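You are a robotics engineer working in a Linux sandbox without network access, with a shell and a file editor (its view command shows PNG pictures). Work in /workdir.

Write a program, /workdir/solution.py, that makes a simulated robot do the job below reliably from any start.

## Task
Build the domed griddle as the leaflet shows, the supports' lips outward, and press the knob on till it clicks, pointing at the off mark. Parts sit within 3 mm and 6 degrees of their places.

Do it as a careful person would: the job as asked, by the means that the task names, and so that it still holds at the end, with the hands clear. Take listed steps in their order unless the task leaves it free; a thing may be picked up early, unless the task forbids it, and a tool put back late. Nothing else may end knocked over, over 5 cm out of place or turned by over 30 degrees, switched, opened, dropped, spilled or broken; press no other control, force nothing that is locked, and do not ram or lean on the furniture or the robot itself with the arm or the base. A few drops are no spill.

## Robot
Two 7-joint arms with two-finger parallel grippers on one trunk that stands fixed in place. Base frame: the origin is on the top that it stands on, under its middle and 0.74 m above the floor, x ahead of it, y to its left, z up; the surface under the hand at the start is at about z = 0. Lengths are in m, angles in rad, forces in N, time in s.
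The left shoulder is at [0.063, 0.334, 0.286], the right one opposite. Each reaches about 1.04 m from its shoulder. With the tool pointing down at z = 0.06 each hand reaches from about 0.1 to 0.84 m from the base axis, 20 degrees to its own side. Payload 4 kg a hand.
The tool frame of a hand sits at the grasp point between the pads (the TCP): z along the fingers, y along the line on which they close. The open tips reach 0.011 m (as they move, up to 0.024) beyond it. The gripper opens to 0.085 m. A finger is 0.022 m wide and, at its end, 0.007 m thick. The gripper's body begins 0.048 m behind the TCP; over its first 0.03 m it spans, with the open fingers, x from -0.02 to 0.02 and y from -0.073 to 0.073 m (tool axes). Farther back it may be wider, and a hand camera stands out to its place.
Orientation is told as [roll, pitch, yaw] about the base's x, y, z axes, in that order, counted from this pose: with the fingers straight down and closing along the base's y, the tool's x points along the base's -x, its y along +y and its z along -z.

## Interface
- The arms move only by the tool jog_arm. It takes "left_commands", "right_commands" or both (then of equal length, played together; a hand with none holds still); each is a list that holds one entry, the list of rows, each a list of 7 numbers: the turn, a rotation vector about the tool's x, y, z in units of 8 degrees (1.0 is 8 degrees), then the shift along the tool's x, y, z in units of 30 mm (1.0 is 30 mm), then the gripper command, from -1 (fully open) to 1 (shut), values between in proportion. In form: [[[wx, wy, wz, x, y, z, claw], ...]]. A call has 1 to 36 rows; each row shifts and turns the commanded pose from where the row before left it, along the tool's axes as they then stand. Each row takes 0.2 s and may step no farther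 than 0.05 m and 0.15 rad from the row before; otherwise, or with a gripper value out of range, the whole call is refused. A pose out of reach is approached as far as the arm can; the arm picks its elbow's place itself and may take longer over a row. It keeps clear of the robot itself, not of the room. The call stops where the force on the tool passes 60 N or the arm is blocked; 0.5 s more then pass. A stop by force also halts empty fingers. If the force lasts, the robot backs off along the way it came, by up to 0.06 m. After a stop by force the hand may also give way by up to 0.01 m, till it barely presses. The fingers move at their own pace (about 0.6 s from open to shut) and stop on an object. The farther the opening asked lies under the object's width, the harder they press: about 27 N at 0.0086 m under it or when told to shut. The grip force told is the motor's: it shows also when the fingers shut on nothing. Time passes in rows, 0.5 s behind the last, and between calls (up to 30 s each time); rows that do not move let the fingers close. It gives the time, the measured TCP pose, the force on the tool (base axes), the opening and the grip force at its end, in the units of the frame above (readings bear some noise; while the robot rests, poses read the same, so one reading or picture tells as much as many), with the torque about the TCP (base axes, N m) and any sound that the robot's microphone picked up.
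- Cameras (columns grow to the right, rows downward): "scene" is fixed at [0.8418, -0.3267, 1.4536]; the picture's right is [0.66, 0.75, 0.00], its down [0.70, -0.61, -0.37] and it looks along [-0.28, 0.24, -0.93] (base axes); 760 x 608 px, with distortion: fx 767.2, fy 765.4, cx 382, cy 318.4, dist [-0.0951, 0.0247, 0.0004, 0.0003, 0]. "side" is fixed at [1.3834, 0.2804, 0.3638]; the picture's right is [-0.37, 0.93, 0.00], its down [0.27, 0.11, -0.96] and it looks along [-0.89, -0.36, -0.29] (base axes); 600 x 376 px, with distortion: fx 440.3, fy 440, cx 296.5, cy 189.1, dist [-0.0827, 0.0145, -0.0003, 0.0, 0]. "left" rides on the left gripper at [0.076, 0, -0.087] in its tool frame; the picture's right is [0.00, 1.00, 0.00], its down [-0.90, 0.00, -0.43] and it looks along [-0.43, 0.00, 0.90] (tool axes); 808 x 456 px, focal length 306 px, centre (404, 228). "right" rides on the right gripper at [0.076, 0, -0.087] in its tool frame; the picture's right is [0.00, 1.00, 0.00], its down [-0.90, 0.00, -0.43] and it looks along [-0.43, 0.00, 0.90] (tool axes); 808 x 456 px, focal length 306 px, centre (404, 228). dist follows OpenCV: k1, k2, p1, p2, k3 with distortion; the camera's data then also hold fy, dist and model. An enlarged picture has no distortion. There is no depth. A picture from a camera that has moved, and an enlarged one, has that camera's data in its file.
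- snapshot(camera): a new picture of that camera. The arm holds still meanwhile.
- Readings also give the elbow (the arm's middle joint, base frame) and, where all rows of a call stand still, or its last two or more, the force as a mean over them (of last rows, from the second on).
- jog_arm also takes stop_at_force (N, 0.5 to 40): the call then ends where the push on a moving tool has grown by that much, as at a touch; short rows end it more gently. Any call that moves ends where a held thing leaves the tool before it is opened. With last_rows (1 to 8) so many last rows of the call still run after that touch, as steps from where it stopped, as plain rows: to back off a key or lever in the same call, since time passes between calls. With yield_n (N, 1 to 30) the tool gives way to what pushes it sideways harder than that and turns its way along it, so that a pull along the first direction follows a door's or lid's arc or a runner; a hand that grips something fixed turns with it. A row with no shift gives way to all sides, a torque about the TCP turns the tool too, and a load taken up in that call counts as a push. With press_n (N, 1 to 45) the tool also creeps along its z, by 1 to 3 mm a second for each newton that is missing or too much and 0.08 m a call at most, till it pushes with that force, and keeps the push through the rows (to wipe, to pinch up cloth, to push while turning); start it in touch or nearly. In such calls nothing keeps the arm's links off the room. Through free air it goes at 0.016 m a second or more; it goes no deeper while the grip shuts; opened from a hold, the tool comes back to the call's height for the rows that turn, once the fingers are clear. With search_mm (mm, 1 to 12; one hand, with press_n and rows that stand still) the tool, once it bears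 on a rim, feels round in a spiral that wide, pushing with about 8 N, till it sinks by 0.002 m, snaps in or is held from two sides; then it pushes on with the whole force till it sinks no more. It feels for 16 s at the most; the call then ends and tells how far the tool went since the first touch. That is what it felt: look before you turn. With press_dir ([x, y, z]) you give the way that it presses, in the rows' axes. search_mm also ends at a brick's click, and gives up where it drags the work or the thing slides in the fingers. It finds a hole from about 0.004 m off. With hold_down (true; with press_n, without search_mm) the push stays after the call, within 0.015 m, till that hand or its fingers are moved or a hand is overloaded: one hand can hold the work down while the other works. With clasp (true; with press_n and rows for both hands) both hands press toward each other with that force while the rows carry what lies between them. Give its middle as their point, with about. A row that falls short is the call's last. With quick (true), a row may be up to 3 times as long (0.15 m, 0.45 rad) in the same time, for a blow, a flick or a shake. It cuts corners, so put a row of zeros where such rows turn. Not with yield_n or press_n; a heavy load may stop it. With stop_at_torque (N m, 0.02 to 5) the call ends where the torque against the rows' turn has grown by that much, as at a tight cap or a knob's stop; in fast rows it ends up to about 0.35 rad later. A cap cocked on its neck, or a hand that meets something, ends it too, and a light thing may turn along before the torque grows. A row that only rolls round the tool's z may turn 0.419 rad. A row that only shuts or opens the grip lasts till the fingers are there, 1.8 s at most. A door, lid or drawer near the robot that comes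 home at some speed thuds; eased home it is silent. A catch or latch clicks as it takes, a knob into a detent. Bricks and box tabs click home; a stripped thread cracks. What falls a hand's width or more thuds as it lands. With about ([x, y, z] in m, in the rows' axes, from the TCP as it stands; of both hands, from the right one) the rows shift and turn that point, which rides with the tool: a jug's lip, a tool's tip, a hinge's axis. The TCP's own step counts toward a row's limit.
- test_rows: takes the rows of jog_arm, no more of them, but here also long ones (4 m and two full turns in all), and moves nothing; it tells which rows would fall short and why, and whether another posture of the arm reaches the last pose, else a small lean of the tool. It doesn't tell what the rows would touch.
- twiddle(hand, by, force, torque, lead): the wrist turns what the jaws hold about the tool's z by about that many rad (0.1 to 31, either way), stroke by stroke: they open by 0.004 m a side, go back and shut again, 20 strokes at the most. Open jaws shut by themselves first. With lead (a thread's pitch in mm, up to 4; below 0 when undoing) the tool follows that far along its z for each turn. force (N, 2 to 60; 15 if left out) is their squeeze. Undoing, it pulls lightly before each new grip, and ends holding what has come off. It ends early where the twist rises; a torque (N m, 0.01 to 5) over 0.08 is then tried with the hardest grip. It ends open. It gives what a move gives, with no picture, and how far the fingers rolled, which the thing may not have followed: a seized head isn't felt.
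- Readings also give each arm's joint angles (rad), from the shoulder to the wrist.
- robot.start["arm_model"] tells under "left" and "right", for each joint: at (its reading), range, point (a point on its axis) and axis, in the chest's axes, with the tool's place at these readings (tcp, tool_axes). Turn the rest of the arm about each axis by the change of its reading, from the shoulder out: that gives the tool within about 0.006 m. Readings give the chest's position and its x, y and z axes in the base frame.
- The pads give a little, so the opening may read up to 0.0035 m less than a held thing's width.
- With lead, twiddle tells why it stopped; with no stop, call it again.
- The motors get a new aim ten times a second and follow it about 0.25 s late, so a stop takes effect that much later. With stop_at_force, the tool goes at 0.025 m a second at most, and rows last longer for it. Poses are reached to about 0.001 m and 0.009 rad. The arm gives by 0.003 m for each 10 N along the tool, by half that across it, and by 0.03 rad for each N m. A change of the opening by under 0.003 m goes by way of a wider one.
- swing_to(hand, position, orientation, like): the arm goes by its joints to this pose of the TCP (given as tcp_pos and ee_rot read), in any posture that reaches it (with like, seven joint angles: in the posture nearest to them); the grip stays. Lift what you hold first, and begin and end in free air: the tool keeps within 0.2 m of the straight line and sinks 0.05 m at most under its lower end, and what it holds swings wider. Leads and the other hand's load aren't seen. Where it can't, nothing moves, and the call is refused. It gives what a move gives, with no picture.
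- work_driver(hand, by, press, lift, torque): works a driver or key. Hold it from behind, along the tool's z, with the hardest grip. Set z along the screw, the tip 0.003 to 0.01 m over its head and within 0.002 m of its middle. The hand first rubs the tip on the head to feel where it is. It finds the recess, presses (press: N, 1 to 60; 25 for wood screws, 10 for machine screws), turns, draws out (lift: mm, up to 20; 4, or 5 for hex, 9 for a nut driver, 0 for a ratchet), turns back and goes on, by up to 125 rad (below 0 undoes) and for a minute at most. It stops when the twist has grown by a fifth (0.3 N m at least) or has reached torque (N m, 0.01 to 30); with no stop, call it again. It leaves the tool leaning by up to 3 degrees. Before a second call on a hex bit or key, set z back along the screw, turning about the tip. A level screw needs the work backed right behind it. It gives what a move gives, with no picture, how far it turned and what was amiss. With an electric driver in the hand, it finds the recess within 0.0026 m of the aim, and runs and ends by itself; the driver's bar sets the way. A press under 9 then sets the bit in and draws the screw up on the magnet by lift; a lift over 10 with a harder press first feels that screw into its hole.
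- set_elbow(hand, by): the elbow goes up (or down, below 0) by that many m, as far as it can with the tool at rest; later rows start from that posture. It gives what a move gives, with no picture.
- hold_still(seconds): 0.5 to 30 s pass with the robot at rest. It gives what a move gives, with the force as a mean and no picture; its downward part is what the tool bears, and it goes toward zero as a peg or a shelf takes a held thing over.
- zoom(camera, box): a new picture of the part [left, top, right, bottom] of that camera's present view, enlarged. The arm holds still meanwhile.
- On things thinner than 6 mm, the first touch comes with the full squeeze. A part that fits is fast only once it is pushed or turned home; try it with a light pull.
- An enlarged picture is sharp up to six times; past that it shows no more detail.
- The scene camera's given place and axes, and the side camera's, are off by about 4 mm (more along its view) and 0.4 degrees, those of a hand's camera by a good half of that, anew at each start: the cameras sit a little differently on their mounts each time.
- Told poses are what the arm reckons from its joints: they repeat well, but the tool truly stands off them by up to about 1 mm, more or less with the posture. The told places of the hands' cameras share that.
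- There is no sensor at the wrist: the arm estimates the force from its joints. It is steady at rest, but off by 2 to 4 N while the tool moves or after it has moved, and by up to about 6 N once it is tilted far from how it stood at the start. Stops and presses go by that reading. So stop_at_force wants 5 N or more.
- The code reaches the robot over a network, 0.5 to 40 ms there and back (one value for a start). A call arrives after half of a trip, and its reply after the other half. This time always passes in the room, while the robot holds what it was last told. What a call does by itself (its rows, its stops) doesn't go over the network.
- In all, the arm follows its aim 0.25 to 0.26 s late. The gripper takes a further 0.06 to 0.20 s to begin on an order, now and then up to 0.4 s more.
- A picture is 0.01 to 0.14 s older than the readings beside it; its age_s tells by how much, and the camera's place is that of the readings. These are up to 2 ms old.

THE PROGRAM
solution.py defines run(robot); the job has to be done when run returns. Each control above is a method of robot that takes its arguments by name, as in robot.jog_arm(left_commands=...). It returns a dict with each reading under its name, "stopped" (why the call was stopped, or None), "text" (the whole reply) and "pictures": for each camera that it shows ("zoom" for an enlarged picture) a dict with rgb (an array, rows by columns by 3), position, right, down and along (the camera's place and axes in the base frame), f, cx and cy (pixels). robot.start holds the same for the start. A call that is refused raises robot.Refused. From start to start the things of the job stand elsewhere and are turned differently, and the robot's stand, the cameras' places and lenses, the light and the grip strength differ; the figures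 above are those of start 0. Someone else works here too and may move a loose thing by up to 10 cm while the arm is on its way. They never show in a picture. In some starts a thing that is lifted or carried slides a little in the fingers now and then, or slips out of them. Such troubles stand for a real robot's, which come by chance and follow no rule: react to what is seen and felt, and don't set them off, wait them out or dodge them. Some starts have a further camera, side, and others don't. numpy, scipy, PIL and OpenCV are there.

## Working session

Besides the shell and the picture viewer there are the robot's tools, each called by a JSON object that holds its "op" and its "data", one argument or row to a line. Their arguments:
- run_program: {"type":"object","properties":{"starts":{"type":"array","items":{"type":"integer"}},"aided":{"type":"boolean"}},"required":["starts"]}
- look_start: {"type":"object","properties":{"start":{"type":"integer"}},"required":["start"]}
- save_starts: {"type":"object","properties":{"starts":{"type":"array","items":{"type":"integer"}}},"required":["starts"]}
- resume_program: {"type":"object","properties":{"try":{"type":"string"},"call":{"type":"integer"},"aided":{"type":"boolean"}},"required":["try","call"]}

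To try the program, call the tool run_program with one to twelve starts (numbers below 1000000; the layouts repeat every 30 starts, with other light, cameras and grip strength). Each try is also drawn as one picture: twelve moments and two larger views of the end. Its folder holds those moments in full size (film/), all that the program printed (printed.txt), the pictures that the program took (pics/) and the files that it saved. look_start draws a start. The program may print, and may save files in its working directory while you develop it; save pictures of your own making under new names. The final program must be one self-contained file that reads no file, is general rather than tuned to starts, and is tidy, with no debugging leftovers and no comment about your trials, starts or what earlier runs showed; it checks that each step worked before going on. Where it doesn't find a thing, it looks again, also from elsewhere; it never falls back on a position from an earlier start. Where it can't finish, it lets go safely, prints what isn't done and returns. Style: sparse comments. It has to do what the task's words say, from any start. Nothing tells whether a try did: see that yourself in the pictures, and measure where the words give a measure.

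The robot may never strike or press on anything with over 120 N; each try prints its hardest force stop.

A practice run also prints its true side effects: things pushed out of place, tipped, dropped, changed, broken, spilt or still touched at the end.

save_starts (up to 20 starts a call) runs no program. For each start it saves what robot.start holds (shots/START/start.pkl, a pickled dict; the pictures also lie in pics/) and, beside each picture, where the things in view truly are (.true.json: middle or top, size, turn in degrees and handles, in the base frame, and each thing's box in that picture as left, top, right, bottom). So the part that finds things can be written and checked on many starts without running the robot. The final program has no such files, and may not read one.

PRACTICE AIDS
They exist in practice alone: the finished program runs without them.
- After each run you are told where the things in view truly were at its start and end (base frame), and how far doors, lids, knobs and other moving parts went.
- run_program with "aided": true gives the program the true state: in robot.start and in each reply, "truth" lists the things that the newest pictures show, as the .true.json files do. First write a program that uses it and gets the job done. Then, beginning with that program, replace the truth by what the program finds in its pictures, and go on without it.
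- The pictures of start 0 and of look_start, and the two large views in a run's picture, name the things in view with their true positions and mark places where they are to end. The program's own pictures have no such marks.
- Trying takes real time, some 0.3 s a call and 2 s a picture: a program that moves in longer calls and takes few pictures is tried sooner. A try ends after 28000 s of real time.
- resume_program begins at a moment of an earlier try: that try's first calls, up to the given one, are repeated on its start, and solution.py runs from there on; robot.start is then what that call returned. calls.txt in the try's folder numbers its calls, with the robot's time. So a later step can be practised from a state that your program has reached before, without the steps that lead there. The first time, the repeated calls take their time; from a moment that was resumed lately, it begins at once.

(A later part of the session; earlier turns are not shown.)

View /tmp/m.png

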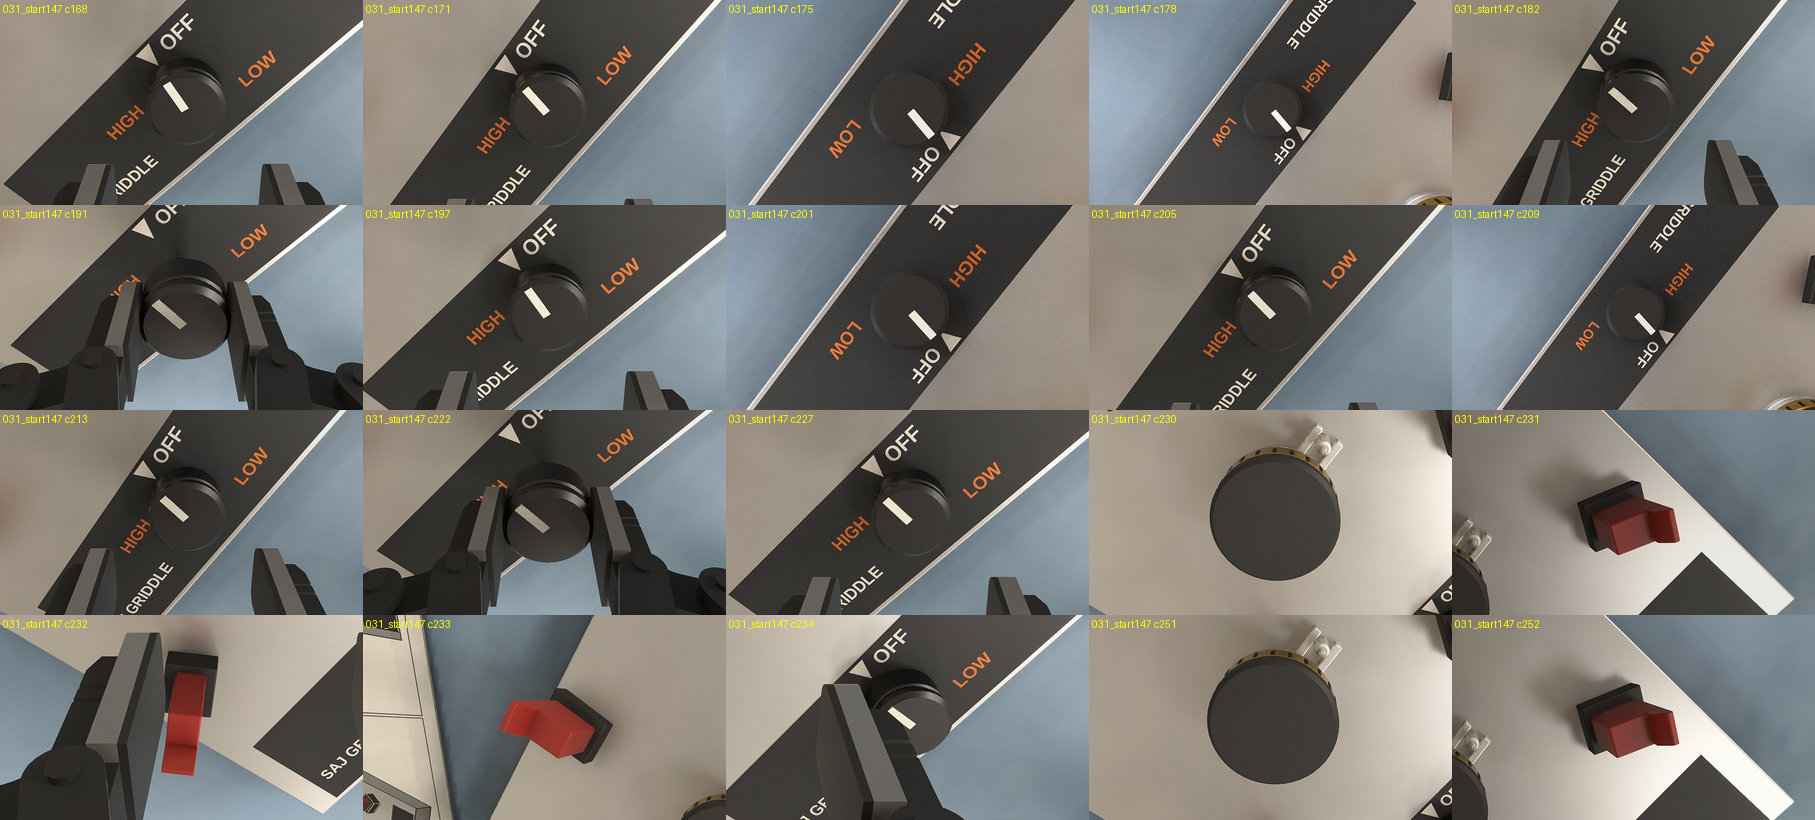

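```bash
cd /workdir && wc -l src/*.py && cat src/l_finder.py
```

```text
   122 src/a_head.py
    61 src/b_shapes.py
   116 src/c_models.py
   165 src/d_view.py
   250 src/e_find.py
   107 src/f_arm.py
   200 src/g_room.py
   151 src/h_grips.py
    92 src/i_dome.py
   149 src/j_rig.py
    65 src/k_worker.py
   295 src/l_finder.py
   360 src/m_job.py
  2133 total
# ---------------------------------------------------------------- keeping track of things

# How many there are of each kind, and the score from which a sighting counts; big things come first.
WANTED = {"base": (1, 0.4), "dome": (1, 0.25), "leaflet": (1, 0.4), "rack": (1, 0.35), "ring": (1, 0.45),
          "support": (3, 0.3), "cap": (1, 0.42), "body": (1, 0.48), "knob": (1, 0.5)}


def fills(thing, place):
    """Whether a part is in the place, not counting turns that make no difference."""
    T = inv(place) @ thing.pose
    idle = yaw_of(T) - (0 if thing.kind in ROUND else wrap(yaw_of(T), PI if thing.kind == "dome" else 2 * PI))
    distance, angle = apart(frame(yaw=idle), T)
    return distance < 0.0025 and angle < 0.085


def distance_between(one, another):
    return np.linalg.norm(one.middle - another.middle)


class Finder(Mover):
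    """Keeps what is known of the room up to date."""

    def __init__(self, robot):
        super().__init__(robot)
        self.refuted, self.unseen, self.focus, self.searches = [], [], None, 0

    def behind(self, views, thing):
        """The views, told what may hide the thing."""
        carried = [(load.thing.shape, self.rig.tool(hand) @ load.grip) for hand, load in self.rig.loads().items()
                   if load.thing is not thing]
        near = [(t.shape, t.pose) for t in self.room.things if t is not thing and not t.rough
                and distance_between(t, thing) < t.shape.radius + thing.shape.radius + 0.06]
        for view in views:
            view.blockers = carried + near
        return views

    def missing(self, kind):
        return WANTED[kind][0] - len(self.room.all(kind))

    def candidates(self, kind, views, count):
        """The likeliest places on the table for one more thing of that kind."""
        room = self.room
        taken = [t.middle for t in room.things if t.kind in PAINT] + [p for k, p in self.refuted if k == kind]

        def allowed(points, _):
            free = room.inland(points) > 0
            for middle in taken if kind in PAINT else ():
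                free &= np.linalg.norm(points - middle * [1, 1, 0], axis=-1) > 0.028
            return free

        views = [copy.copy(view) for view in views]
        covers = [t for t in room.things if t.kind not in (*PAINT, "rack") or t.seat is not None]
        if kind == "dome" and not room.free_seats("knob"):
            covers = room.all("leaflet") + room.all("trunk")
        for view in views:
            view.clear = view.draw(view.clear.copy(), [apply(t.pose, s) for t in covers for s in t.shape.solids], 0)
        return scan(kind, views, room.table[:2, 3], 0.72, 0.004 if kind in PAINT else 0.006, allowed, count)

    def spot(self, views):
        """Adds the missing things that the views show."""
        for kind, (_, sure) in WANTED.items():
            for score, T in self.candidates(kind, views, self.missing(kind)) if self.missing(kind) else ():
                if score > sure:
                    thing = Thing(kind, T)
                    if kind not in PAINT:
                        thing.pose = fit_pose(thing.shape, T, self.behind(views, thing), LEVEL, ROUGH)[0]
                    self.room.things.append(thing)

    def survey(self):
        rig, room = self.rig, self.room
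        views = [rig.view(camera, rig.state["pictures"][camera]) for camera in ("scene", *HANDS)]
        room.table = scan("table", views, (0.35, 0), 0.5, 0.012)[0][1]
        self.spot(views)
        room.set_walls()

    def plan_search(self, focus):
        """Takes every place on the table and on the base as not yet looked at; those near the focus come first."""
        room = self.room
        places = apply(room.table, patch((-0.58, 0.58), (-0.405, 0.405), 0.012, (30, 21)))
        places = places[np.min([t.distance(places) for t in room.things if t.kind not in PAINT], 0) > 0.012]
        tops = [apply(base.pose, patch((-0.08, 0.08), (-0.1, 0.1), PLATE + 0.045, (4, 5))) for base in room.all("base")]
        self.unseen, self.focus, self.refuted = np.vstack([places, *tops]), focus * [1, 1, 0], []

    def forget(self, thing):
        """Drops a thing that isn't where it was thought to be."""
        self.room.things.remove(thing)
        if thing.studied or not len(self.unseen):
            self.plan_search(thing.middle)
        if not thing.studied:
            self.refuted.append((thing.kind, thing.middle))

    def in_sight(self, view, points):
        view.blockers = [(thing.shape, thing.pose) for thing in self.room.things]
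        return view.unblocked(points) & view.holds(view.project(points), 25)

    def comb(self, kind, hand, view, places):
        """Takes a closer look at the likeliest places in a hand's view, on the table and on the base."""
        poses = [T for score, T in self.candidates(kind, [view], 4) if score > 0.1 and view.scale(T[:3, 3]) > 550]
        poses += [frame((x, y, PLATE)) for x, y, z in places if z > PLATE]
        taken = [t.middle for t in self.room.things if t.kind in PAINT] + [p for k, p in self.refuted if k == kind]
        sightings = sorted((self.examine(Thing(kind, T), [view], 0.03) for T in poses), key=lambda seen: -seen.score)
        things = [Thing(kind, seen.pose) for seen in sightings if seen.edges > 0.2]
        for thing in [t for t in things if all(np.linalg.norm(t.middle - place) > 0.012 for place in taken)][:2]:
            views = [self.rig.zoom(hand, thing.middle, 0.055)]
            if self.examine(thing, views, 0.02) or self.examine(thing, views, 0.02, LEANING):
                if all(np.linalg.norm(thing.middle - place) > 0.012 for place in taken):
                    return self.room.things.append(thing)

    def look_further(self, kind, overview):
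        """Looks from close by at the next place, rather at one that is hidden in the overview."""
        places = self.unseen
        point = places[np.argmin(np.linalg.norm(places - self.focus, axis=1) + 0.1 * self.in_sight(overview, places))]
        done = np.linalg.norm(places - point, axis=1) < 0.045
        self.unseen = places[~done]
        if any(len(self.room.lookouts(hand, point, 0.28)[0]) for hand in HANDS):
            hand = self.visit(point, 0.28)
            view = self.rig.snapshot(hand)
            done |= self.in_sight(view, places) & (np.linalg.norm(places - view.eye, axis=1) < 0.42)
            self.unseen = places[~done]
            if kind in PAINT:
                self.comb(kind, hand, view, places[done])
            self.spot([view])

    def search(self, kind):
        """Looks from place to place till all things of that kind are known; returns the loose ones."""
        if self.missing(kind) and not len(self.unseen) and self.searches < 3:
            self.plan_search(self.room.table[:3, 3])
            self.searches += 1
        while self.missing(kind) and len(self.unseen):
            overview = self.rig.snapshot("scene")
            self.spot([overview])
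            if self.missing(kind):
                self.look_further(kind, overview)
        if not self.room.loose(kind):
            raise Trouble(f"the {kind} is nowhere to be seen")
        return self.room.loose(kind)

    def move_base(self, T):
        base = self.room.one("base")
        for thing in self.room.things:
            if thing.seat is not None:
                thing.pose = T @ inv(base.pose) @ thing.pose
        base.pose = T

    def calibrate(self, hand):
        """Finds how the hand's camera sits on its mount, from three views of the base."""
        rig, (base,), views = self.rig, self.search("base"), []
        for offset in circle(0.04, PLATE, 3):
            self.visit(apply(base.pose, offset), 0.27, [hand], views)
            views += self.behind([rig.snapshot(hand)], base)
        self.move_base(scan("base", views, base.middle, 0.13, 0.004)[0][1])

        def poses(x):
            T = base.pose @ frame((*x[6:8], 0), yaw=x[8])
            return [view.told @ inv(nudge(x[:6])) @ inv(view.told) @ T for view in views]

        spread = [0.003] * 3 + [0.005] * 3 + [0.005, 0.005, 0.05]
        x, share = fit_edges([base.shape] * 3, self.behind(views, base), poses, spread, (0.008,) + COARSE)
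        if share < 0.35:
            raise Trouble("the base doesn't show clearly")
        rig.fixes[hand] = nudge(x[:6])
        self.move_base(base.pose @ frame((*x[6:8], 0), yaw=x[8]))

    def measure_base(self, views, reaches=COARSE):
        base = self.room.one("base")
        T, share = fit_pose(base.shape, base.pose, self.behind(views, base), LEVEL, reaches)
        if share < 0.35:
            T = scan("base", [views[0], self.rig.snapshot("scene")], base.middle, 0.13, 0.004)[0][1]
            T, share = fit_round(base.shape, T, views, LEVEL, 0.01)
            if share < 0.35:
                raise Trouble("the base doesn't show clearly")
        self.move_base(T)

    def measure_dome(self, views):
        dome = self.room.one("dome")
        spread = LEVEL if dome.pose[2, 3] < 0.003 else LEANING
        T, share = fit_round(dome.shape, dome.pose, self.behind(views, dome), spread, 0.012)
        if share < 0.5:
            flat = fit_round(dome.shape, scan("dome", views, dome.middle, 0.14, 0.004)[0][1], views, LEVEL, 0.012)
            leaning = fit_round(dome.shape, leaning_dome(views, dome.pose, self.room.random), views, LEANING, 0.008)
            T, share = max((T, share), flat, (leaning[0], leaning[1] - 0.1), key=lambda fit: fit[1])
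        if share < 0.35:
            self.forget(dome)
            raise Trouble("the dome isn't where it was")
        dome.pose, dome.studied = T, True

    def measure_over_base(self, dome, views):
        """Measures the dome against the base, with each camera free to be a little off; tells whether it shows."""
        base = self.room.one("base")
        self.measure_base(views)
        dome.pose, share = fit_round(dome.shape, dome.pose, self.behind(views, dome), HELD, 0.006)

        def both(x):
            return base.pose @ frame((*x[:2], 0), yaw=x[2]), dome.pose @ nudge(x[3:9])

        def poses(x):
            errors = [view.pose @ nudge(y) @ inv(view.pose) for view, y in zip(views, x[9:].reshape(-1, 6))]
            return [error @ T for T in both(x) for error in errors]

        shapes, sights = zip(*[(t.shape, copy.copy(view)) for t in (base, dome) for view in self.behind(views, t)])
        spread = (0.004, 0.004, 0.03, *HELD, *CAMERA_PLAY * len(views))
        T, dome.pose = both(fit_edges(shapes, sights, poses, spread, FINE)[0])
        self.move_base(T)
        return share > 0.3

    def examine(self, thing, views, within, spread=RESTING):
        """Finds how a loose part lies, near where it is thought to be."""
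        room, kind, (x, y, z) = self.room, thing.kind, thing.middle
        holes = [room.one("base").pose @ seat for seat in room.free_seats(kind)]
        if kind == "support":
            holes += [rack.pose @ T for rack in room.all("rack") for T in RACK_HOLES]
        holes = [T for T in holes if np.linalg.norm(T[:2, 3] - (x, y)) < within + 0.015]
        solid = [t for t in room.things if t.kind in ("base", "dome", "rack", "leaflet") or t.seat is not None]
        levels = [PLATE * (z > PLATE - 0.004)]
        levels += [t.top for t in solid if t.kind in ("rack", "body", *ROUND) and t.distance([x, y, t.top]) < 0.01][-1:]
        rolls = ROLLS[kind] + (LEANS[kind == "support"] if spread is LEANING else ())
        poses = [T for level in levels for roll in rolls
                 for T in rests(kind, (x, y, level), roll, 15 if kind == "support" or roll[0] % 180 else 360)]
        poses += [T @ frame(yaw=yaw) for T in holes for yaw in (0, PI)]
        twins = [t.middle for t in room.all(kind) if t is not thing and not t.rough]
        bore = min(thing.shape.half[0] + 0.008, 0.022)

        def intrusion(T):
            points = apply(T, thing.shape.points[::5])
            if any(np.linalg.norm(apply(T, thing.shape.middle) - twin) < 0.01 for twin in twins):
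                return np.inf
            depths = -np.min([t.distance(points) + 0.008 * (t.kind == "leaflet") for t in solid], 0)
            for hole in holes:
                depths[np.linalg.norm((points - hole[:3, 3])[:, :2], axis=1) < bore] = 0
            return max(depths.max(), -points[:, 2].min(), -room.inland(points.mean(0)))

        seen = identify(kind, self.behind(views, thing), poses + [thing.pose], within, spread, intrusion)
        if seen:
            thing.pose, thing.rough = seen.pose, False
        return seen

    def look_round(self, thing, view):
        """Brings what stands near the thing up to date."""
        room = self.room
        for fixture in room.loose("rack", "leaflet"):
            views = self.behind([view], fixture)
            if fixture.distance(thing.middle) < 0.15 and len(edge_samples(fixture.shape, fixture.pose, view)[0]) > 90:
                T, share = fit_round(fixture.shape, fixture.pose, views, LEVEL, 0.008)
                fixture.pose = T if share > 0.4 else fixture.pose
        for near in room.loose(*PAINT):
            if near is not thing and distance_between(near, thing) < 0.13:
                seen = self.examine(near, [view], 0.025)
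                if not seen and seen.colour < 0.3 and view.unblocked(near.middle + near.shape.radius * BALL).all():
                    room.things.remove(near)
                    self.plan_search(near.middle)
        self.spot([view])

    def study(self, thing, hands=HANDS):
        """Looks at a loose part and its neighbours from close by; from two sides if it may lean on something."""
        rig = self.rig
        if not any(len(self.room.lookouts(hand, thing.middle, 0.22)[0]) for hand in HANDS):
            self.forget(thing)
            raise Trouble(f"the {thing.kind} is out of reach")
        hand = self.visit(thing.middle, 0.22, hands)
        self.look_round(thing, rig.snapshot(hand))
        views = [rig.zoom(hand, thing.middle, 0.06)]
        seen = self.examine(thing, views, 0.028)
        if not seen or seen.edges < (0.65 if thing.trail else 0.5):
            views.append(rig.zoom(self.visit(thing.middle, 0.22, HANDS, views), thing.middle, 0.06))
            level = self.examine(thing, views, 0.028)
            leaning = self.examine(thing, views, 0.028, LEANING)
            if level and (leaning.edges < level.edges + 0.1 or leaning.score < level.score):
                thing.pose = level.pose
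            elif not (level or leaning or seen or self.examine(thing, views[1:], 0.028)):
                self.forget(thing)
                raise Trouble(f"the {thing.kind} isn't where it was")
        thing.studied = True

    def sits(self, thing, hand):
        """Whether the hand's camera shows the part on its seat."""
        place = self.room.one("base").pose @ thing.seat
        views = self.behind([self.rig.zoom(hand, apply(place, thing.shape.middle), 0.045)], thing)
        seen = identify(thing.kind, views, [place, place @ frame(yaw=PI)], 0.004, SEATED)
        if seen:
            thing.pose = seen.pose
        return bool(seen) and fills(thing, place)

    def check(self, thing):
        """Takes a closer look, from two sides if need be, at a part that may not sit right."""
        views = []
        for _ in range(2):
            hand = self.visit(thing.middle, 0.2, HANDS, views)
            views = [self.rig.snapshot(hand)]
            self.measure_base(views)
            if self.sits(thing, hand):
                return
        thing.seat = None
        raise Trouble(f"the {thing.kind} doesn't sit right")
```

```bash
cd /workdir && cat src/m_job.py
```

```text
# ---------------------------------------------------------------- the job

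# How far above its seat a part is still clear of it.
ENTRY = {"body": 0.029, "ring": 0.009, "cap": 0.008, "support": 0.011, "knob": 0.014}


class Job(Finder):
    """Fits the parts in the leaflet's order."""

    def places(self, kind):
        """Where a part of that kind may go on the base, as pairs of a seat and a pose."""
        return [(seat, T) for seat in self.room.free_seats(kind) for T in turns_of(kind, seat)]

    def plan_part(self, thing, hands=HANDS):
        """A move straight to a seat; a knob has to show its pointer for that."""
        if thing.kind == "knob" and thing.pose[2, 2] < 0.9:
            return None
        return plan_move(self.room, thing, [self.room.one("base").pose @ T for _, T in self.places(thing.kind)], hands)

    def plan_detour(self, thing, hands=HANDS):
        return plan_aside(self.room, thing, hands)

    def choose(self, kind):
        """Plans the next move: a part to its seat if possible, else that part or a neighbour to an open spot."""
        room, things = self.room, sorted(self.search(kind), key=lambda thing: len(thing.trail))
        for thing in (thing for thing in things if thing in room.things):
            plan = self.plan_part(thing)
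            hands = [plan.hand] if plan and not thing.trail else HANDS
            self.study(thing, hands)
            for seat in room.free_seats(kind):
                if kind != "knob" and fills(thing, room.one("base").pose @ seat):
                    thing.seat = seat
                    return None, None
            plan = self.plan_part(thing, hands) or self.plan_part(thing)
            if plan:
                return plan, self.plan_part
        for thing in (thing for thing in things if thing in room.things):
            near = [t for t in room.loose(*PAINT) if distance_between(t, thing) < 0.13]
            for mover in sorted(near, key=lambda t: distance_between(t, thing) + 0.05 * len(t.trail)):
                plan = self.plan_detour(mover)
                if plan:
                    return plan, self.plan_detour
        for thing in room.loose(kind):
            thing.studied = False
            self.forget(thing)
        raise Trouble(f"no grip suits the {kind}")

    def take(self, plan, replan):
        """Picks a part up, after a last look at it; returns the plan that it was done by."""
        rig, room, thing = self.rig, self.room, plan.thing
        for tolerance in (1, 1.5, 2.5):
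            hand, before = plan.hand, thing.pose
            rig.fingers({hand: plan.opening})
            self.go(hand, plan.start)
            if not self.examine(thing, [rig.zoom(hand, thing.middle, 0.045)], 0.012):
                raise Trouble(f"the {thing.kind} isn't where it was")
            if thing.kind in ROUND or thing.kind == "knob" and thing.pose[2, 2] < 0.9:
                thing.pose = thing.pose @ frame(yaw=yaw_of(inv(thing.pose) @ before))
            distance, angle = apart(before, thing.pose)
            if distance < 0.004 * tolerance and angle < 0.2 * tolerance:
                break
            plan = replan(thing, [hand])
            if plan is None:
                raise Trouble(f"no grip suits the {thing.kind}")
        else:
            raise Trouble(f"the {thing.kind} doesn't show clearly")
        tool = thing.pose @ plan.tool
        near, far = backed_off(tool, 0.115)
        met = rig.move(hand, far) or rig.move(hand, near, tool, stride=0.005, stop_at_force=7)
        if not met:
            rig.fingers({hand: 0})
        if met or abs(rig.gap(hand) - plan.width + 0.001) > 0.003:
            rig.arms[hand].shunned.append(plan.start)
            raise Trouble("the hand met something" if met else f"the {thing.kind} isn't gripped")
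        rig.held[hand] = Plan(thing=thing, grip=inv(plan.tool))
        room.things.remove(thing)
        if rig.move(hand, near, far, stride=0.015):
            raise Trouble("the lift was stopped")
        return plan

    def in_hand(self, hand, view):
        """Finds how the part sits in the fingers now; returns by how much that has changed."""
        load = self.rig.held[hand]
        kind, shape, before = load.thing.kind, load.thing.shape, load.grip
        down, view.blockers = unit(view.tool[2, :3] * [-1, 0, -1]), []
        pivot = frame(apply(before, GRIPS[kind][2] * Z), np.c_[np.cross(Y, down), Y, down])
        disclike, marked = kind in ("body", *ROUND), kind in ("body", "knob")
        sag, pitch = (0.0015, 0.1) if disclike else (0.004, 0.03)
        spread = (0.001, 0.0005, sag, 0.01, pitch, 0.02, 0.2 if marked else 1e-4)
        matcher = Matcher(kind, view, apply(view.tool @ before, shape.middle), 0)

        def fit(guess, trust):
            def grip(x):
                return pivot @ nudge(x) @ inv(pivot) @ guess @ frame(yaw=x[6])

            x, share = fit_edges([shape], [view], lambda y: [view.tool @ grip(y)], spread, COARSE[1:])
            score, colour, _ = matcher.slide(view.tool @ grip(x), 0)
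            return Sighting(score=trust * score, colour=colour, edges=share, pose=grip(x))

        # Only the wide parts show enough of themselves to tell a swing in the fingers from a slide.
        swings = corners((-0.006, 0, 0.006), (-0.006, 0, 0.006), (-0.3, 0, 0.3)) if disclike else ()
        fits = [fit(before, 1), fit(before @ frame(yaw=PI), 0.87)]
        fits += [fit(shifted(before, depth * down), 0.95) for depth in np.arange(-0.009, 0.025, 0.003)]
        fits += [fit(pivot @ nudge([x, 0, z, 0, swing, 0]) @ inv(pivot) @ before, 0.87) for x, z, swing in swings]
        if not any(fits):
            raise Trouble(f"the {kind} doesn't show in the fingers")
        load.grip = max(filter(None, fits), key=lambda seen: seen.score).pose
        return apart(before, load.grip)

    def bring(self, hand, goals):
        """Brings the held part over the handiest of the goals, and returns its index."""
        rig, load = self.rig, self.rig.held[hand]
        tools, skip = np.array(goals) @ inv(load.grip), beneath(self.room, load.thing)
        for _ in range(3):
            cost, start = approaches(self.room, hand, tools, rig.gap(hand) + 0.008, 0.15, skip)
            if np.isfinite(cost).any() and self.reach(hand, start[cost.argmin()]):
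                return cost.argmin()
        raise Trouble(f"the {load.thing.kind} can't be put there with this grip")

    def withdraw(self, hands):
        tools = {hand: self.rig.tool(hand) for hand in hands}
        self.rig.move_together({hand: backed_off(T, max(0.14, T[2, 3] + 0.065)) for hand, T in tools.items()}, 0.015)

    def release(self):
        """Lets go of the load where it is."""
        rig, loads = self.rig, self.rig.loads()
        hand, load = next(iter(loads.items()))
        load.thing.pose, rig.held = rig.tool(hand) @ load.grip, dict.fromkeys(HANDS)
        self.room.things.append(load.thing)
        rig.fingers({hand: rig.gap(hand) + (0.01 if load.thing.kind in PAINT else 0.016) for hand in loads})
        self.withdraw(loads)

    def ease_down(self):
        """Lowers the load straight down till it bears, and lets go."""
        rig, loads = self.rig, self.rig.loads()
        hand, load = next(iter(loads.items()))
        height = apply(rig.tool(hand) @ load.grip, load.thing.shape.vertices)[:, 2].min()
        rig.move_together({hand: [raised(rig.tool(hand), -height - 0.012)] for hand in loads}, 0.004, stop_at_force=6)
        self.release()

    def set_down(self, hand, goals):
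        tool = goals[self.bring(hand, goals)] @ inv(self.rig.held[hand].grip)
        self.rig.move(hand, raised(tool, 0.03), stride=0.02)
        self.ease_down()

    def insert(self, hand):
        """Puts the held part on its seat, lets go and looks at it."""
        rig, base, load = self.rig, self.room.one("base"), self.rig.held[hand]
        thing, entry, places = load.thing, ENTRY[load.thing.kind], self.places(load.thing.kind)
        seat, misses = None, 0
        for _ in range(6):
            if seat is None:
                seat, place = places[self.bring(hand, [base.pose @ T for _, T in places])]
                before = base.pose
                self.measure_base([rig.snapshot(hand)])
                if apart(before, base.pose)[0] > 0.01:
                    seat = None
                    continue
            rig.move(hand, raised(base.pose @ place, entry + 0.012) @ inv(load.grip), stride=0.02, rest=1)
            both = np.array([apply(rig.tool(hand) @ load.grip, thing.shape.middle), apply(base.pose @ seat, entry * Z)])
            views, before = [rig.snapshot(hand), rig.zoom(hand, both, 0.035)], base.pose
            distance, angle = self.in_hand(hand, views[1])
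            self.measure_base(views, FINE)
            if distance > 0.006 or angle > 0.15 or apart(before, base.pose)[0] > 0.01:
                self.withdraw([hand])
                seat = None
            elif self.lower(hand, base.pose @ place @ inv(load.grip), misses):
                rig.heard = ""
                self.release()
                if "pop" in rig.heard:
                    raise Trouble(f"the {thing.kind} came off again")
                thing.seat = seat
                if not self.sits(thing, hand):
                    self.check(thing)
                return
            else:
                misses += 1
        raise Trouble(f"the {thing.kind} doesn't go in")

    def lower(self, hand, tool, misses):
        """Lowers the held part till it bears; tells whether it went home, and if not lifts it again."""
        rig, kind = self.rig, self.rig.held[hand].thing.kind
        rig.settle(hand, raised(tool, ENTRY[kind] + 0.004))
        rig.heard = ""
        touched = rig.move(hand, raised(tool, -0.008), stride=0.002, stop_at_force=7)

        def home():
            if kind == "knob":
                return "snap" in rig.heard or "click" in rig.heard
            return touched and rig.tool(hand)[2, 3] < tool[2, 3] + min(0.0035 + 0.001 * misses, 0.6 * ENTRY[kind])

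        if touched and not home():
            rig.press(hand, 12, **({"search_mm": 3} if misses else {}))
        if home():
            return True
        rig.move(hand, raised(rig.tool(hand), tool[2, 3] + ENTRY[kind] + 0.012 - rig.tool(hand)[2, 3]), stride=0.01)
        return False

    def fit_part(self, kind):
        plan, replan = self.choose(kind)
        if plan:
            plan.thing.trail.append(plan.thing.middle)
            plan = self.take(plan, replan)
            if replan == self.plan_part:
                self.insert(plan.hand)
            else:
                self.set_down(plan.hand, [plan.goal])

    def inspect(self):
        """Makes sure that all is still in place before the dome covers it."""
        room = self.room
        hand = self.visit(apply(room.one("base").pose, PLATE * Z), 0.25)
        self.measure_base([self.rig.snapshot(hand)])
        shown = [t for t in room.things if t.seat is not None and t.kind in ("cap", "support", "knob")]
        for thing in [thing for thing in shown if not self.sits(thing, hand)]:
            self.check(thing)

    def take_dome(self, plan):
        """Grips the dome as planned, after a last look at it."""
        rig, room, dome = self.rig, self.room, self.room.one("dome")
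        rig.fingers({hand: way.opening for hand, way in plan.grips.items()})
        (first, way), *rest = plan.grips.items()
        self.go(first, *way.track[:1 if rest else None:2])
        for hand, way in rest:
            if not self.travel(hand, way.track[0]):
                self.go(hand, way.track[0])
                if not self.travel(first, plan.grips[first].track[0]):
                    raise Trouble("the arms are in each other's way")
        before = dome.pose
        self.measure_dome([rig.snapshot(hand) for hand in plan.grips])
        if apart(before, dome.pose)[0] > 0.012:
            raise Trouble("the dome has moved")
        tools = {hand: dome.pose @ way.tool for hand, way in plan.grips.items()}
        ways = {hand: backed_off(tool, dome.pose[2, 3] + 0.12) for hand, tool in tools.items()}
        if (rig.move_together({hand: ways[hand][1:] for hand in ways}) or
                rig.move_together({hand: (ways[hand][0], tools[hand]) for hand in ways}, 0.005, 2, stop_at_force=7)):
            raise Trouble("a hand met something")
        rig.fingers(dict.fromkeys(tools, 0))
        if any(abs(rig.gap(hand) - way.width + 0.001) > 0.004 for hand, way in plan.grips.items()):
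            raise Trouble("the dome isn't gripped")
        room.things.remove(dome)
        for hand in tools:
            rig.held[hand] = Plan(thing=dome, grip=inv(rig.aims[hand]) @ dome.pose)

    def carry(self, *poses, stride=0.02, rest=0, **options):
        """Takes the held dome through the poses."""
        rig, loads = self.rig, self.rig.loads()
        poses = [next(rig.aims[hand] @ load.grip for hand, load in loads.items()), *poses]

        def paths(*steps):
            path = sum((line(A, B, *steps) for A, B in zip(poses, poses[1:])), [])
            return {hand: [T @ inv(load.grip) for T in path + path[-1:] * rest] for hand, load in loads.items()}

        if not rig.reaches(paths(0.04, 0.15)):
            for hand in loads:
                rig.arms[hand].shunned.append(rig.joints(hand))
            raise Trouble("the arms can't carry the dome that way")
        return rig.jog(paths(stride, 0.06), **options)

    def seat_dome(self, place):
        """Lines the held dome up with its place on the base, lowers it onto the supports and checks it."""
        rig, base, dome = self.rig, self.room.one("base"), self.rig.held["left"].thing
        for _ in range(2):
            dome.pose = rig.tool("left") @ rig.held["left"].grip
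            if not self.measure_over_base(dome, [rig.snapshot(hand) for hand in HANDS]):
                raise Trouble("the dome doesn't show in the fingers")
            # The hands keep the dome level better than the cameras can tell a slight tilt.
            if dome.pose[2, 2] > np.cos(0.035):
                dome.pose = frame(dome.middle - dome.shape.middle, yaw=yaw_of(dome.pose))
            for hand in HANDS:
                rig.held[hand].grip = inv(rig.aims[hand]) @ dome.pose
            self.carry(raised(base.pose @ place, 0.016), stride=0.01, rest=2)
        self.carry(raised(base.pose @ place, -0.005), stride=0.002, stop_at_force=6)
        self.release()
        if not self.dome_sits([rig.snapshot(hand) for hand in HANDS]):
            raise Trouble("the dome may not sit right")

    def dome_sits(self, views):
        base, dome = self.room.one("base"), self.room.one("dome")
        if self.measure_over_base(dome, views) and fills(dome, base.pose @ SEATS["dome"][0]):
            dome.seat = SEATS["dome"][0]
        return dome.seat is not None

    def fit_dome(self):
        room, base, (dome,) = self.room, self.room.one("base"), self.search("dome")
        on_base = np.linalg.norm((dome.middle - base.middle)[:2]) < 0.15
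        if not on_base:
            self.inspect()
        views = [self.rig.snapshot(self.visit(dome.middle, 0.3))]
        if on_base and self.dome_sits(views):
            return
        self.measure_dome(views)
        goals = [base.pose @ T for _, T in self.places("dome")]
        plan = plan_carry(room, dome, dome.pose, goals) or plan_drag(room, dome, goals)
        if plan is None:
            raise Trouble("the dome is out of reach")
        self.take_dome(plan)
        if self.carry(*plan.path, rest=2):
            raise Trouble("the dome met something")
        if len(plan.grips) == 2:
            self.seat_dome(inv(base.pose) @ plan.goal)
        else:
            self.carry(plan.goal, rest=1)
            self.release()

    def recover(self):
        """Puts down what is held, and takes the hands up and away from things."""
        rig, room = self.rig, self.room
        for hand, load in rig.loads().items():
            if load.thing.kind in PAINT:
                if rig.tool(hand)[2, 3] < 0.13:
                    self.withdraw([hand])
                load.thing.pose = rig.tool(hand) @ load.grip
                rolls = 0 * X, np.degrees(turn_vector(load.thing.pose[:3, :3]))
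                self.attempt(self.set_down, hand, [T for roll in rolls for T in resting_places(room, load.thing, roll)])
        if rig.loads():
            self.ease_down()
        for hand in HANDS:
            if rig.claws[hand] == 1:
                rig.fingers({hand: rig.gap(hand) + 0.012})
            if rig.tool(hand)[2, 3] < 0.14 and room.travel_leeway(hand, rig.joints(hand)[None])[0] < 0.85:
                self.withdraw([hand])

    def attempt(self, step, *arguments):
        """Runs a step; tells whether it went without trouble."""
        try:
            step(*arguments)
        except (Trouble, LookupError, ValueError, cv2.error) as trouble:
            print(f"Trouble: {trouble}")
            if isinstance(trouble, Slip):
                self.plan_search(trouble.place)
            return False
        return True

    def advance(self, kind):
        self.recover()
        for hand in HANDS:
            if hand not in self.rig.fixes:
                self.calibrate(hand)
        if kind == "dome":
            self.fit_dome()
        else:
            self.fit_part(kind)

    def undone(self):
        return [kind for kind in SEATS if self.room.free_seats(kind)]

    def build(self):
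        self.survey()
        troubles = 0
        for _ in range(70):
            if self.undone() and troubles < 30:
                troubles += not self.attempt(self.advance, self.undone()[0])
        if not self.attempt(self.recover) and self.rig.loads():
            self.attempt(self.ease_down)
        print("Not done: " + ", ".join(self.undone()) if self.undone() else "The griddle is built.")


def run(robot):
    Job(robot).build()
```

```bash
cd /workdir && cat src/a_head.py src/b_shapes.py src/c_models.py
```

```text
"""Builds the domed griddle: burner body, flame ring, cap, three supports, knob, dome."""
import copy
import itertools
from types import SimpleNamespace

import cv2
import numpy as np
from scipy.spatial import ConvexHull
from scipy.spatial.transform import Rotation

PI = np.pi
X, Y, Z = np.eye(3)
HANDS = ("left", "right")
TOOL_DOWN = np.diag([-1.0, 1.0, -1.0])
CAMERA_AT = np.array([0.076, 0.0, -0.087])
CAMERA_AXES = np.array([[0, 1, 0], [-0.9026, 0, -0.4305], [-0.4305, 0, 0.9026]]).T


class Trouble(Exception):
    """A step went wrong; the caller may try it again."""


class Refusal(Trouble):
    """The robot turned a call down; nothing moved."""


class Slip(Trouble):
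    """A thing left the fingers."""

    def __init__(self, message, place):
        super().__init__(message)
        self.place = place


class Plan(SimpleNamespace):
    """What a planner chose."""

    def dearer(self, cost, **more):
        return Plan(**{**vars(self), **more, "cost": self.cost + cost})


# ---------------------------------------------------------------- frames


def turn(vector):
    return Rotation.from_rotvec(np.array(vector, float)).as_matrix()


def turn_vector(matrix):
    return Rotation.from_matrix(matrix).as_rotvec()


def frame(at=(0, 0, 0), axes=None, yaw=0.0):
    T = np.eye(4)
    T[:3, :3] = turn(Z * yaw) if axes is None else axes
    T[:3, 3] = at
    return T


def inv(T):
    return frame(-T[:3, :3].T @ T[:3, 3], T[:3, :3].T)


def apply(T, points):
    return np.asarray(points) @ T[:3, :3].T + T[:3, 3]


def apply_each(poses, points):
    return points @ poses[:, :3, :3].transpose(0, 2, 1) + poses[:, None, :3, 3]


def shifted(T, by):
    T = T.copy()
    T[..., :3, 3] += by
    return T


def raised(T, by):
    return shifted(T, Z * by)


def yaw_of(T):
    return float(np.arctan2(T[1, 0], T[0, 0]))


def wrap(angle, period=2 * PI):
    return (angle + period / 2) % period - period / 2


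def unit(v):
    return v / np.maximum(np.linalg.norm(v, axis=-1, keepdims=True), 1e-12)


def apart(A, B):
    """Distance and angle between two poses."""
    return np.linalg.norm(A[:3, 3] - B[:3, 3]), np.linalg.norm(turn_vector(A[:3, :3].T @ B[:3, :3]))


def between(A, B, share):
    R = A[:3, :3] @ turn(share * turn_vector(A[:3, :3].T @ B[:3, :3]))
    return frame(A[:3, 3] + share * (B[:3, 3] - A[:3, 3]), R)


def line(A, B, stride=0.04, twist=0.13):
    """Poses from A (left out) to B, one for each row."""
    distance, angle = apart(A, B)
    count = int(max(distance / stride, angle / twist)) + 1
    return [between(A, B, (k + 1) / count) for k in range(count)]


def circle(radius, z, count=32):
    a = np.arange(count) * 2 * PI / count
    return np.c_[radius * np.cos(a), radius * np.sin(a), np.full(count, float(z))]


def corners(xs, ys, zs):
    return np.array(list(itertools.product(xs, ys, zs)), float)


BALL = unit(np.delete(corners((-1, 0, 1), (-1, 0, 1), (-1, 0, 1)), 13, 0))


# ---------------------------------------------------------------- shapes


class Shape:
    """Convex solids, with marks (painted or sunk outlines on level faces), sampled along their edges."""

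    def __init__(self, solids, marks=(), spacing=0.001):
        self.solids = [np.asarray(s, float) for s in solids]
        self.planes, lines = [], []
        for solid in self.solids:
            hull = ConvexHull(solid)
            self.planes.append(np.unique(hull.equations.round(5), axis=0))
            normal = hull.equations[:, :3]
            for i, (face, beside) in enumerate(zip(hull.simplices, hull.neighbors)):
                for k, j in enumerate(beside):
                    if j > i and normal[i] @ normal[j] < 0.9999:
                        lines.append((*solid[np.delete(face, k)], normal[i], normal[j]))
        for outline, facing in marks:
            lines += [(a, b, facing, -facing) for a, b in zip(outline, np.roll(outline, -1, 0))]
        rows = []
        for a, b, one, other in lines:
            count = max(1, round(np.linalg.norm(b - a) / spacing))
            rows += [(a + (b - a) * (k + 0.5) / count, unit(b - a), one, other) for k in range(count)]
        self.points, self.tangents, self.one, self.other = np.array(rows).transpose(1, 0, 2)
        bend = (self.one * self.other).sum(1)
        self.mark, self.sharp = bend < -0.999, bend < 0.9
        self.vertices = np.vstack(self.solids)
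        self.middle = (self.vertices.min(0) + self.vertices.max(0)) / 2
        self.half = self.vertices.max(0) - self.middle
        self.bounds = [np.vstack([p, np.c_[BALL, -(s @ BALL.T).max(0)]]) for p, s in zip(self.planes, self.solids)]
        self.radius = np.linalg.norm(self.vertices - self.middle, axis=1).max()

    def distance(self, points):
        return np.min([(points @ p[:, :3].T + p[:, 3]).max(-1) for p in self.bounds], 0)

    def hides(self, eye, points, slack=0.0002):
        hidden = np.zeros(len(points), bool)
        for p in self.planes:
            start = p[:, :3] @ eye + p[:, 3] + slack
            rate = (points - eye) @ p[:, :3].T
            t = -start / np.where(np.abs(rate) < 1e-12, 1e-12, rate)
            hidden |= np.where(rate < 0, t, 0).max(1).clip(0) < np.where(rate >= 0, t, 1).min(1).clip(max=1)
        return hidden

    def edges(self, eye):
        """Indices of the edge samples that show from eye."""
        to_eye = unit(eye - self.points)
        a, b = (to_eye * self.one).sum(1) > 0, (to_eye * self.other).sum(1) > 0
        shown = np.flatnonzero(np.where(self.mark, a, (a != b) | (a & self.sharp)))
        return shown[~self.hides(eye, self.points[shown])]


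def disc(radius, low, high, bevel=0.0, count=36):
    rings = [(radius - bevel, low), (radius, low + bevel), (radius, high - bevel), (radius - bevel, high)]
    return np.vstack([circle(r, z, count) for r, z in (rings if bevel else rings[1:3])])


def rectangle(xs, ys, z):
    return corners(xs, ys, [z])[[0, 1, 3, 2]]


# ---------------------------------------------------------------- the things, in metres

PLATE = 0.04
PLATE_HALF = np.array([0.115, 0.1375])
BURNER = np.array([0.0, 0.0225, 0.0])
STEM = np.array([0.0, -0.106, 0.0])
SOCKETS = [frame(BURNER, yaw=a) @ frame(0.0975 * X) for a in np.radians([90, 210, 330])]
TABLE_HALF = np.array([0.6, 0.425])
HANDLE = np.array([0.13, 0.0, 0.022])


def base_shape():
    solids = [corners([-0.115, 0.115], [-0.1375, 0.1375], [0.01, PLATE]),
              disc(0.003, PLATE, PLATE + 0.023, count=16) + BURNER + 0.035 * X,
              disc(0.003, PLATE, PLATE + 0.015, 0.0009, 16) + STEM]
    paint = PLATE + 0.0003
    marks = [circle(0.0157, PLATE) + BURNER, rectangle([-0.1002, 0.1002], [-0.135, -0.077], paint),
             np.array([[0, -0.0888, paint], [0.0042, -0.0786, paint], [-0.0042, -0.0786, paint]])]
    for T in SOCKETS:
        solids.append(apply(T, corners([-0.0139, 0.0139], [-0.012, 0.012], [PLATE, PLATE + 0.0116])))
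        marks.append(apply(T, rectangle([-0.0075, 0.0075], [-0.0055, 0.0055], PLATE + 0.0116)))
    return Shape(solids, [(m, Z) for m in marks], 0.0015)


def dome_shape():
    ball = (0.1**2 + 0.045**2) / 0.09
    rings = [circle(r, 0.055 - ball + np.sqrt(ball**2 - r**2), 48) for r in np.linspace(0.1, 0.01, 6)]
    solids = [np.vstack([circle(0.1, 0, 48)] + rings)]
    for side in (1, -1):
        solids.append(disc(0.009, -0.034, 0.034, 0.002, 20)[:, [0, 2, 1]] + HANDLE * [side, 1, 1])
        solids += [corners([side * 0.085, side * 0.13], [y * 0.018, y * 0.026], [0.0215, 0.0235]) for y in (1, -1)]
    return Shape(solids, spacing=0.003)


def leaflet_shape():
    slope = frame((0, -0.0965, 0.003), turn(np.radians(59.8) * X))
    board = apply(slope, corners([-0.21, 0.21], [0, 0.303], [-0.002, 0]))
    strut = apply(slope, rectangle([-0.18, 0.18], [0.01, 0.29], -0.003))
    panels = [rectangle([-0.2015, 0.2015], [0.009, 0.272], 0), rectangle([-0.067, 0.067], [0.009, 0.272], 0),
              rectangle([-0.2015, 0.2015], [0.097, 0.184], 0)]
    return Shape([board, corners([-0.21, 0.21], [-0.092, 0.097], [0, 0.003]), np.vstack([strut, strut * [1, 1, 0]])],
                 [(apply(slope, panel), slope[:3, 2]) for panel in panels], 0.005)


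FORK = [corners([0.025, 0.0397], [s * 0.0042, s * 0.0076], [0.016, 0.024]) for s in (1, -1)]
POINTER = rectangle([-0.0017, 0.0017], [0.001, 0.0145], 0.0214)
LIP = np.vstack([corners([0.0042, 0.0109], [-0.0066, 0.0066], [0.0407]),
                 corners([0.0087, 0.0109], [-0.0066, 0.0066], [0.0517])])
RACK_HOLES = [frame((x, 0, 0.005)) for x in (-0.06, 0, 0.06)]

SHAPES = {
    "base": base_shape(),
    "body": Shape([disc(0.015, 0, 0.017, 0.0008), disc(0.0259, 0.016, 0.022, 0.0008),
                   disc(0.0259, 0.022, 0.032, 0.0008)] + FORK,
                  [(circle(0.0192, 0.032, 36), Z), (circle(0.011, 0, 36), -Z)], 0.0015),
    "ring": Shape([disc(0.0177, 0, 0.01, 0.0008), disc(0.0277, 0.009, 0.022, 0.0005)],
                  [(circle(0.0153, 0.022, 36), Z), (circle(0.0153, 0, 36), -Z)], 0.0015),
    "cap": Shape([disc(0.014, 0, 0.01, 0.001), disc(0.028, 0.007, 0.017, 0.0018)], spacing=0.0015),
    "knob": Shape([disc(0.0165, 0, 0.0143, 0.0005), disc(0.0165, 0.0143, 0.021, 0.002)],
                  [(POINTER, Z), (circle(0.0038, 0, 16), -Z)], 0.0015),
    "support": Shape([corners([-0.0068, 0.0068], [-0.0046, 0.0046], [0, 0.011]),
                      corners([-0.0109, 0.0109], [-0.0066, 0.0066], [0.011, 0.0407]), LIP]),
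    "dome": dome_shape(),
    "rack": Shape([corners([-0.08, 0.08], [-0.016, 0.016], [0, 0.016])],
                  [(apply(T, rectangle([-0.0075, 0.0075], [-0.0055, 0.0055], 0.011)), Z) for T in RACK_HOLES], 0.003),
    "leaflet": leaflet_shape(),
    "trunk": Shape([disc(0.052, 0, 0.08, count=12), corners([-0.125, 0.082], [-0.032, 0.032], [0.065, 0.13]),
                    np.vstack([circle(0.024, 0.1, 8) + 0.01 * X, circle(0.024, 0.9, 8) - 0.232 * X]),
                    corners([-0.3, -0.09], [-0.06, 0.06], [0.75, 0.95])], spacing=1),
    "column": Shape([disc(0.056, 0, 0.33, count=12)], spacing=1),
}
# The rim of the lip's narrow top shows only as an outline.
SHAPES["support"].sharp &= SHAPES["support"].points[:, 2] < 0.0515

# Where each part ends, on the base; the supports have a socket each.
SEATS = {
    "body": [frame(BURNER + 0.024 * Z)],
    "ring": [frame(BURNER + 0.048 * Z)],
    "cap": [frame(BURNER + 0.0635 * Z)],
    "support": [raised(T, 0.041) for T in SOCKETS],
    "knob": [frame(STEM + 0.041 * Z)],
    "dome": [frame(BURNER + 0.0817 * Z)],
}
ROUND = ("ring", "cap")


def tip_of(gap):
    """How far the finger tips reach past the TCP; they swing out as the gripper shuts."""
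    return 0.0572 * np.sqrt(1 - (gap / 0.1143 - 0.094) ** 2) - 0.0324


def hand_balls(gap):
    """Centres (tool frame) and radii of balls that cover the hand."""
    tip, half = tip_of(gap), gap / 2
    across, along = (-0.0095, -0.005, 0, 0.005, 0.0095), tip - np.array([0.0015, 0.007, 0.014, 0.023, 0.033])
    finger = [(*p, 0.0015) for p in corners(across, [half + 0.0015], along)]
    finger += [(*p, 0.0015) for p in corners(across[::2], [half + 0.006], along[:1])]
    finger += [(*p, 0.004) for p in corners([-0.0065, 0, 0.0065], [half + 0.0095], along[1:] - 0.003)]
    finger += [(0, half + 0.014, tip - 0.053, 0.016), (0, 0.03 + 0.6 * half, -0.06, 0.019),
               (0, 0.042 + 0.3 * half, -0.08, 0.019), (0, 0.017, -0.068, 0.021), (0.058, 0.02, -0.155, 0.03)]
    rest = [(0, 0, -0.1, 0.042), (0, 0, -0.135, 0.043), (-0.042, 0, -0.1, 0.026), (0.081, 0, -0.098, 0.025),
            (0.055, 0, -0.11, 0.015)]
    balls = np.vstack([finger, np.array(finger) * [1, -1, 1, 1], rest])
    return balls[:, :3], balls[:, 3]


def hand_outline(gap):
    """The parts of the hand that its own camera sees."""
    tip, half = tip_of(gap), gap / 2
    finger = [corners([-0.0125, 0.0125], [half - 0.0005, half + 0.016], [tip + 0.0015, tip - 0.04]),
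              np.vstack([corners([-0.016, 0.016], [half - 0.003, half + 0.033], [tip - 0.04]),
                         corners([-0.021, 0.021], [0.002, 0.075], [-0.075])])]
    palm = corners([-0.021, 0.021], [-0.035, 0.035], [-0.046, -0.08])
    return finger + [f * [1, -1, 1] for f in finger] + [palm]
```

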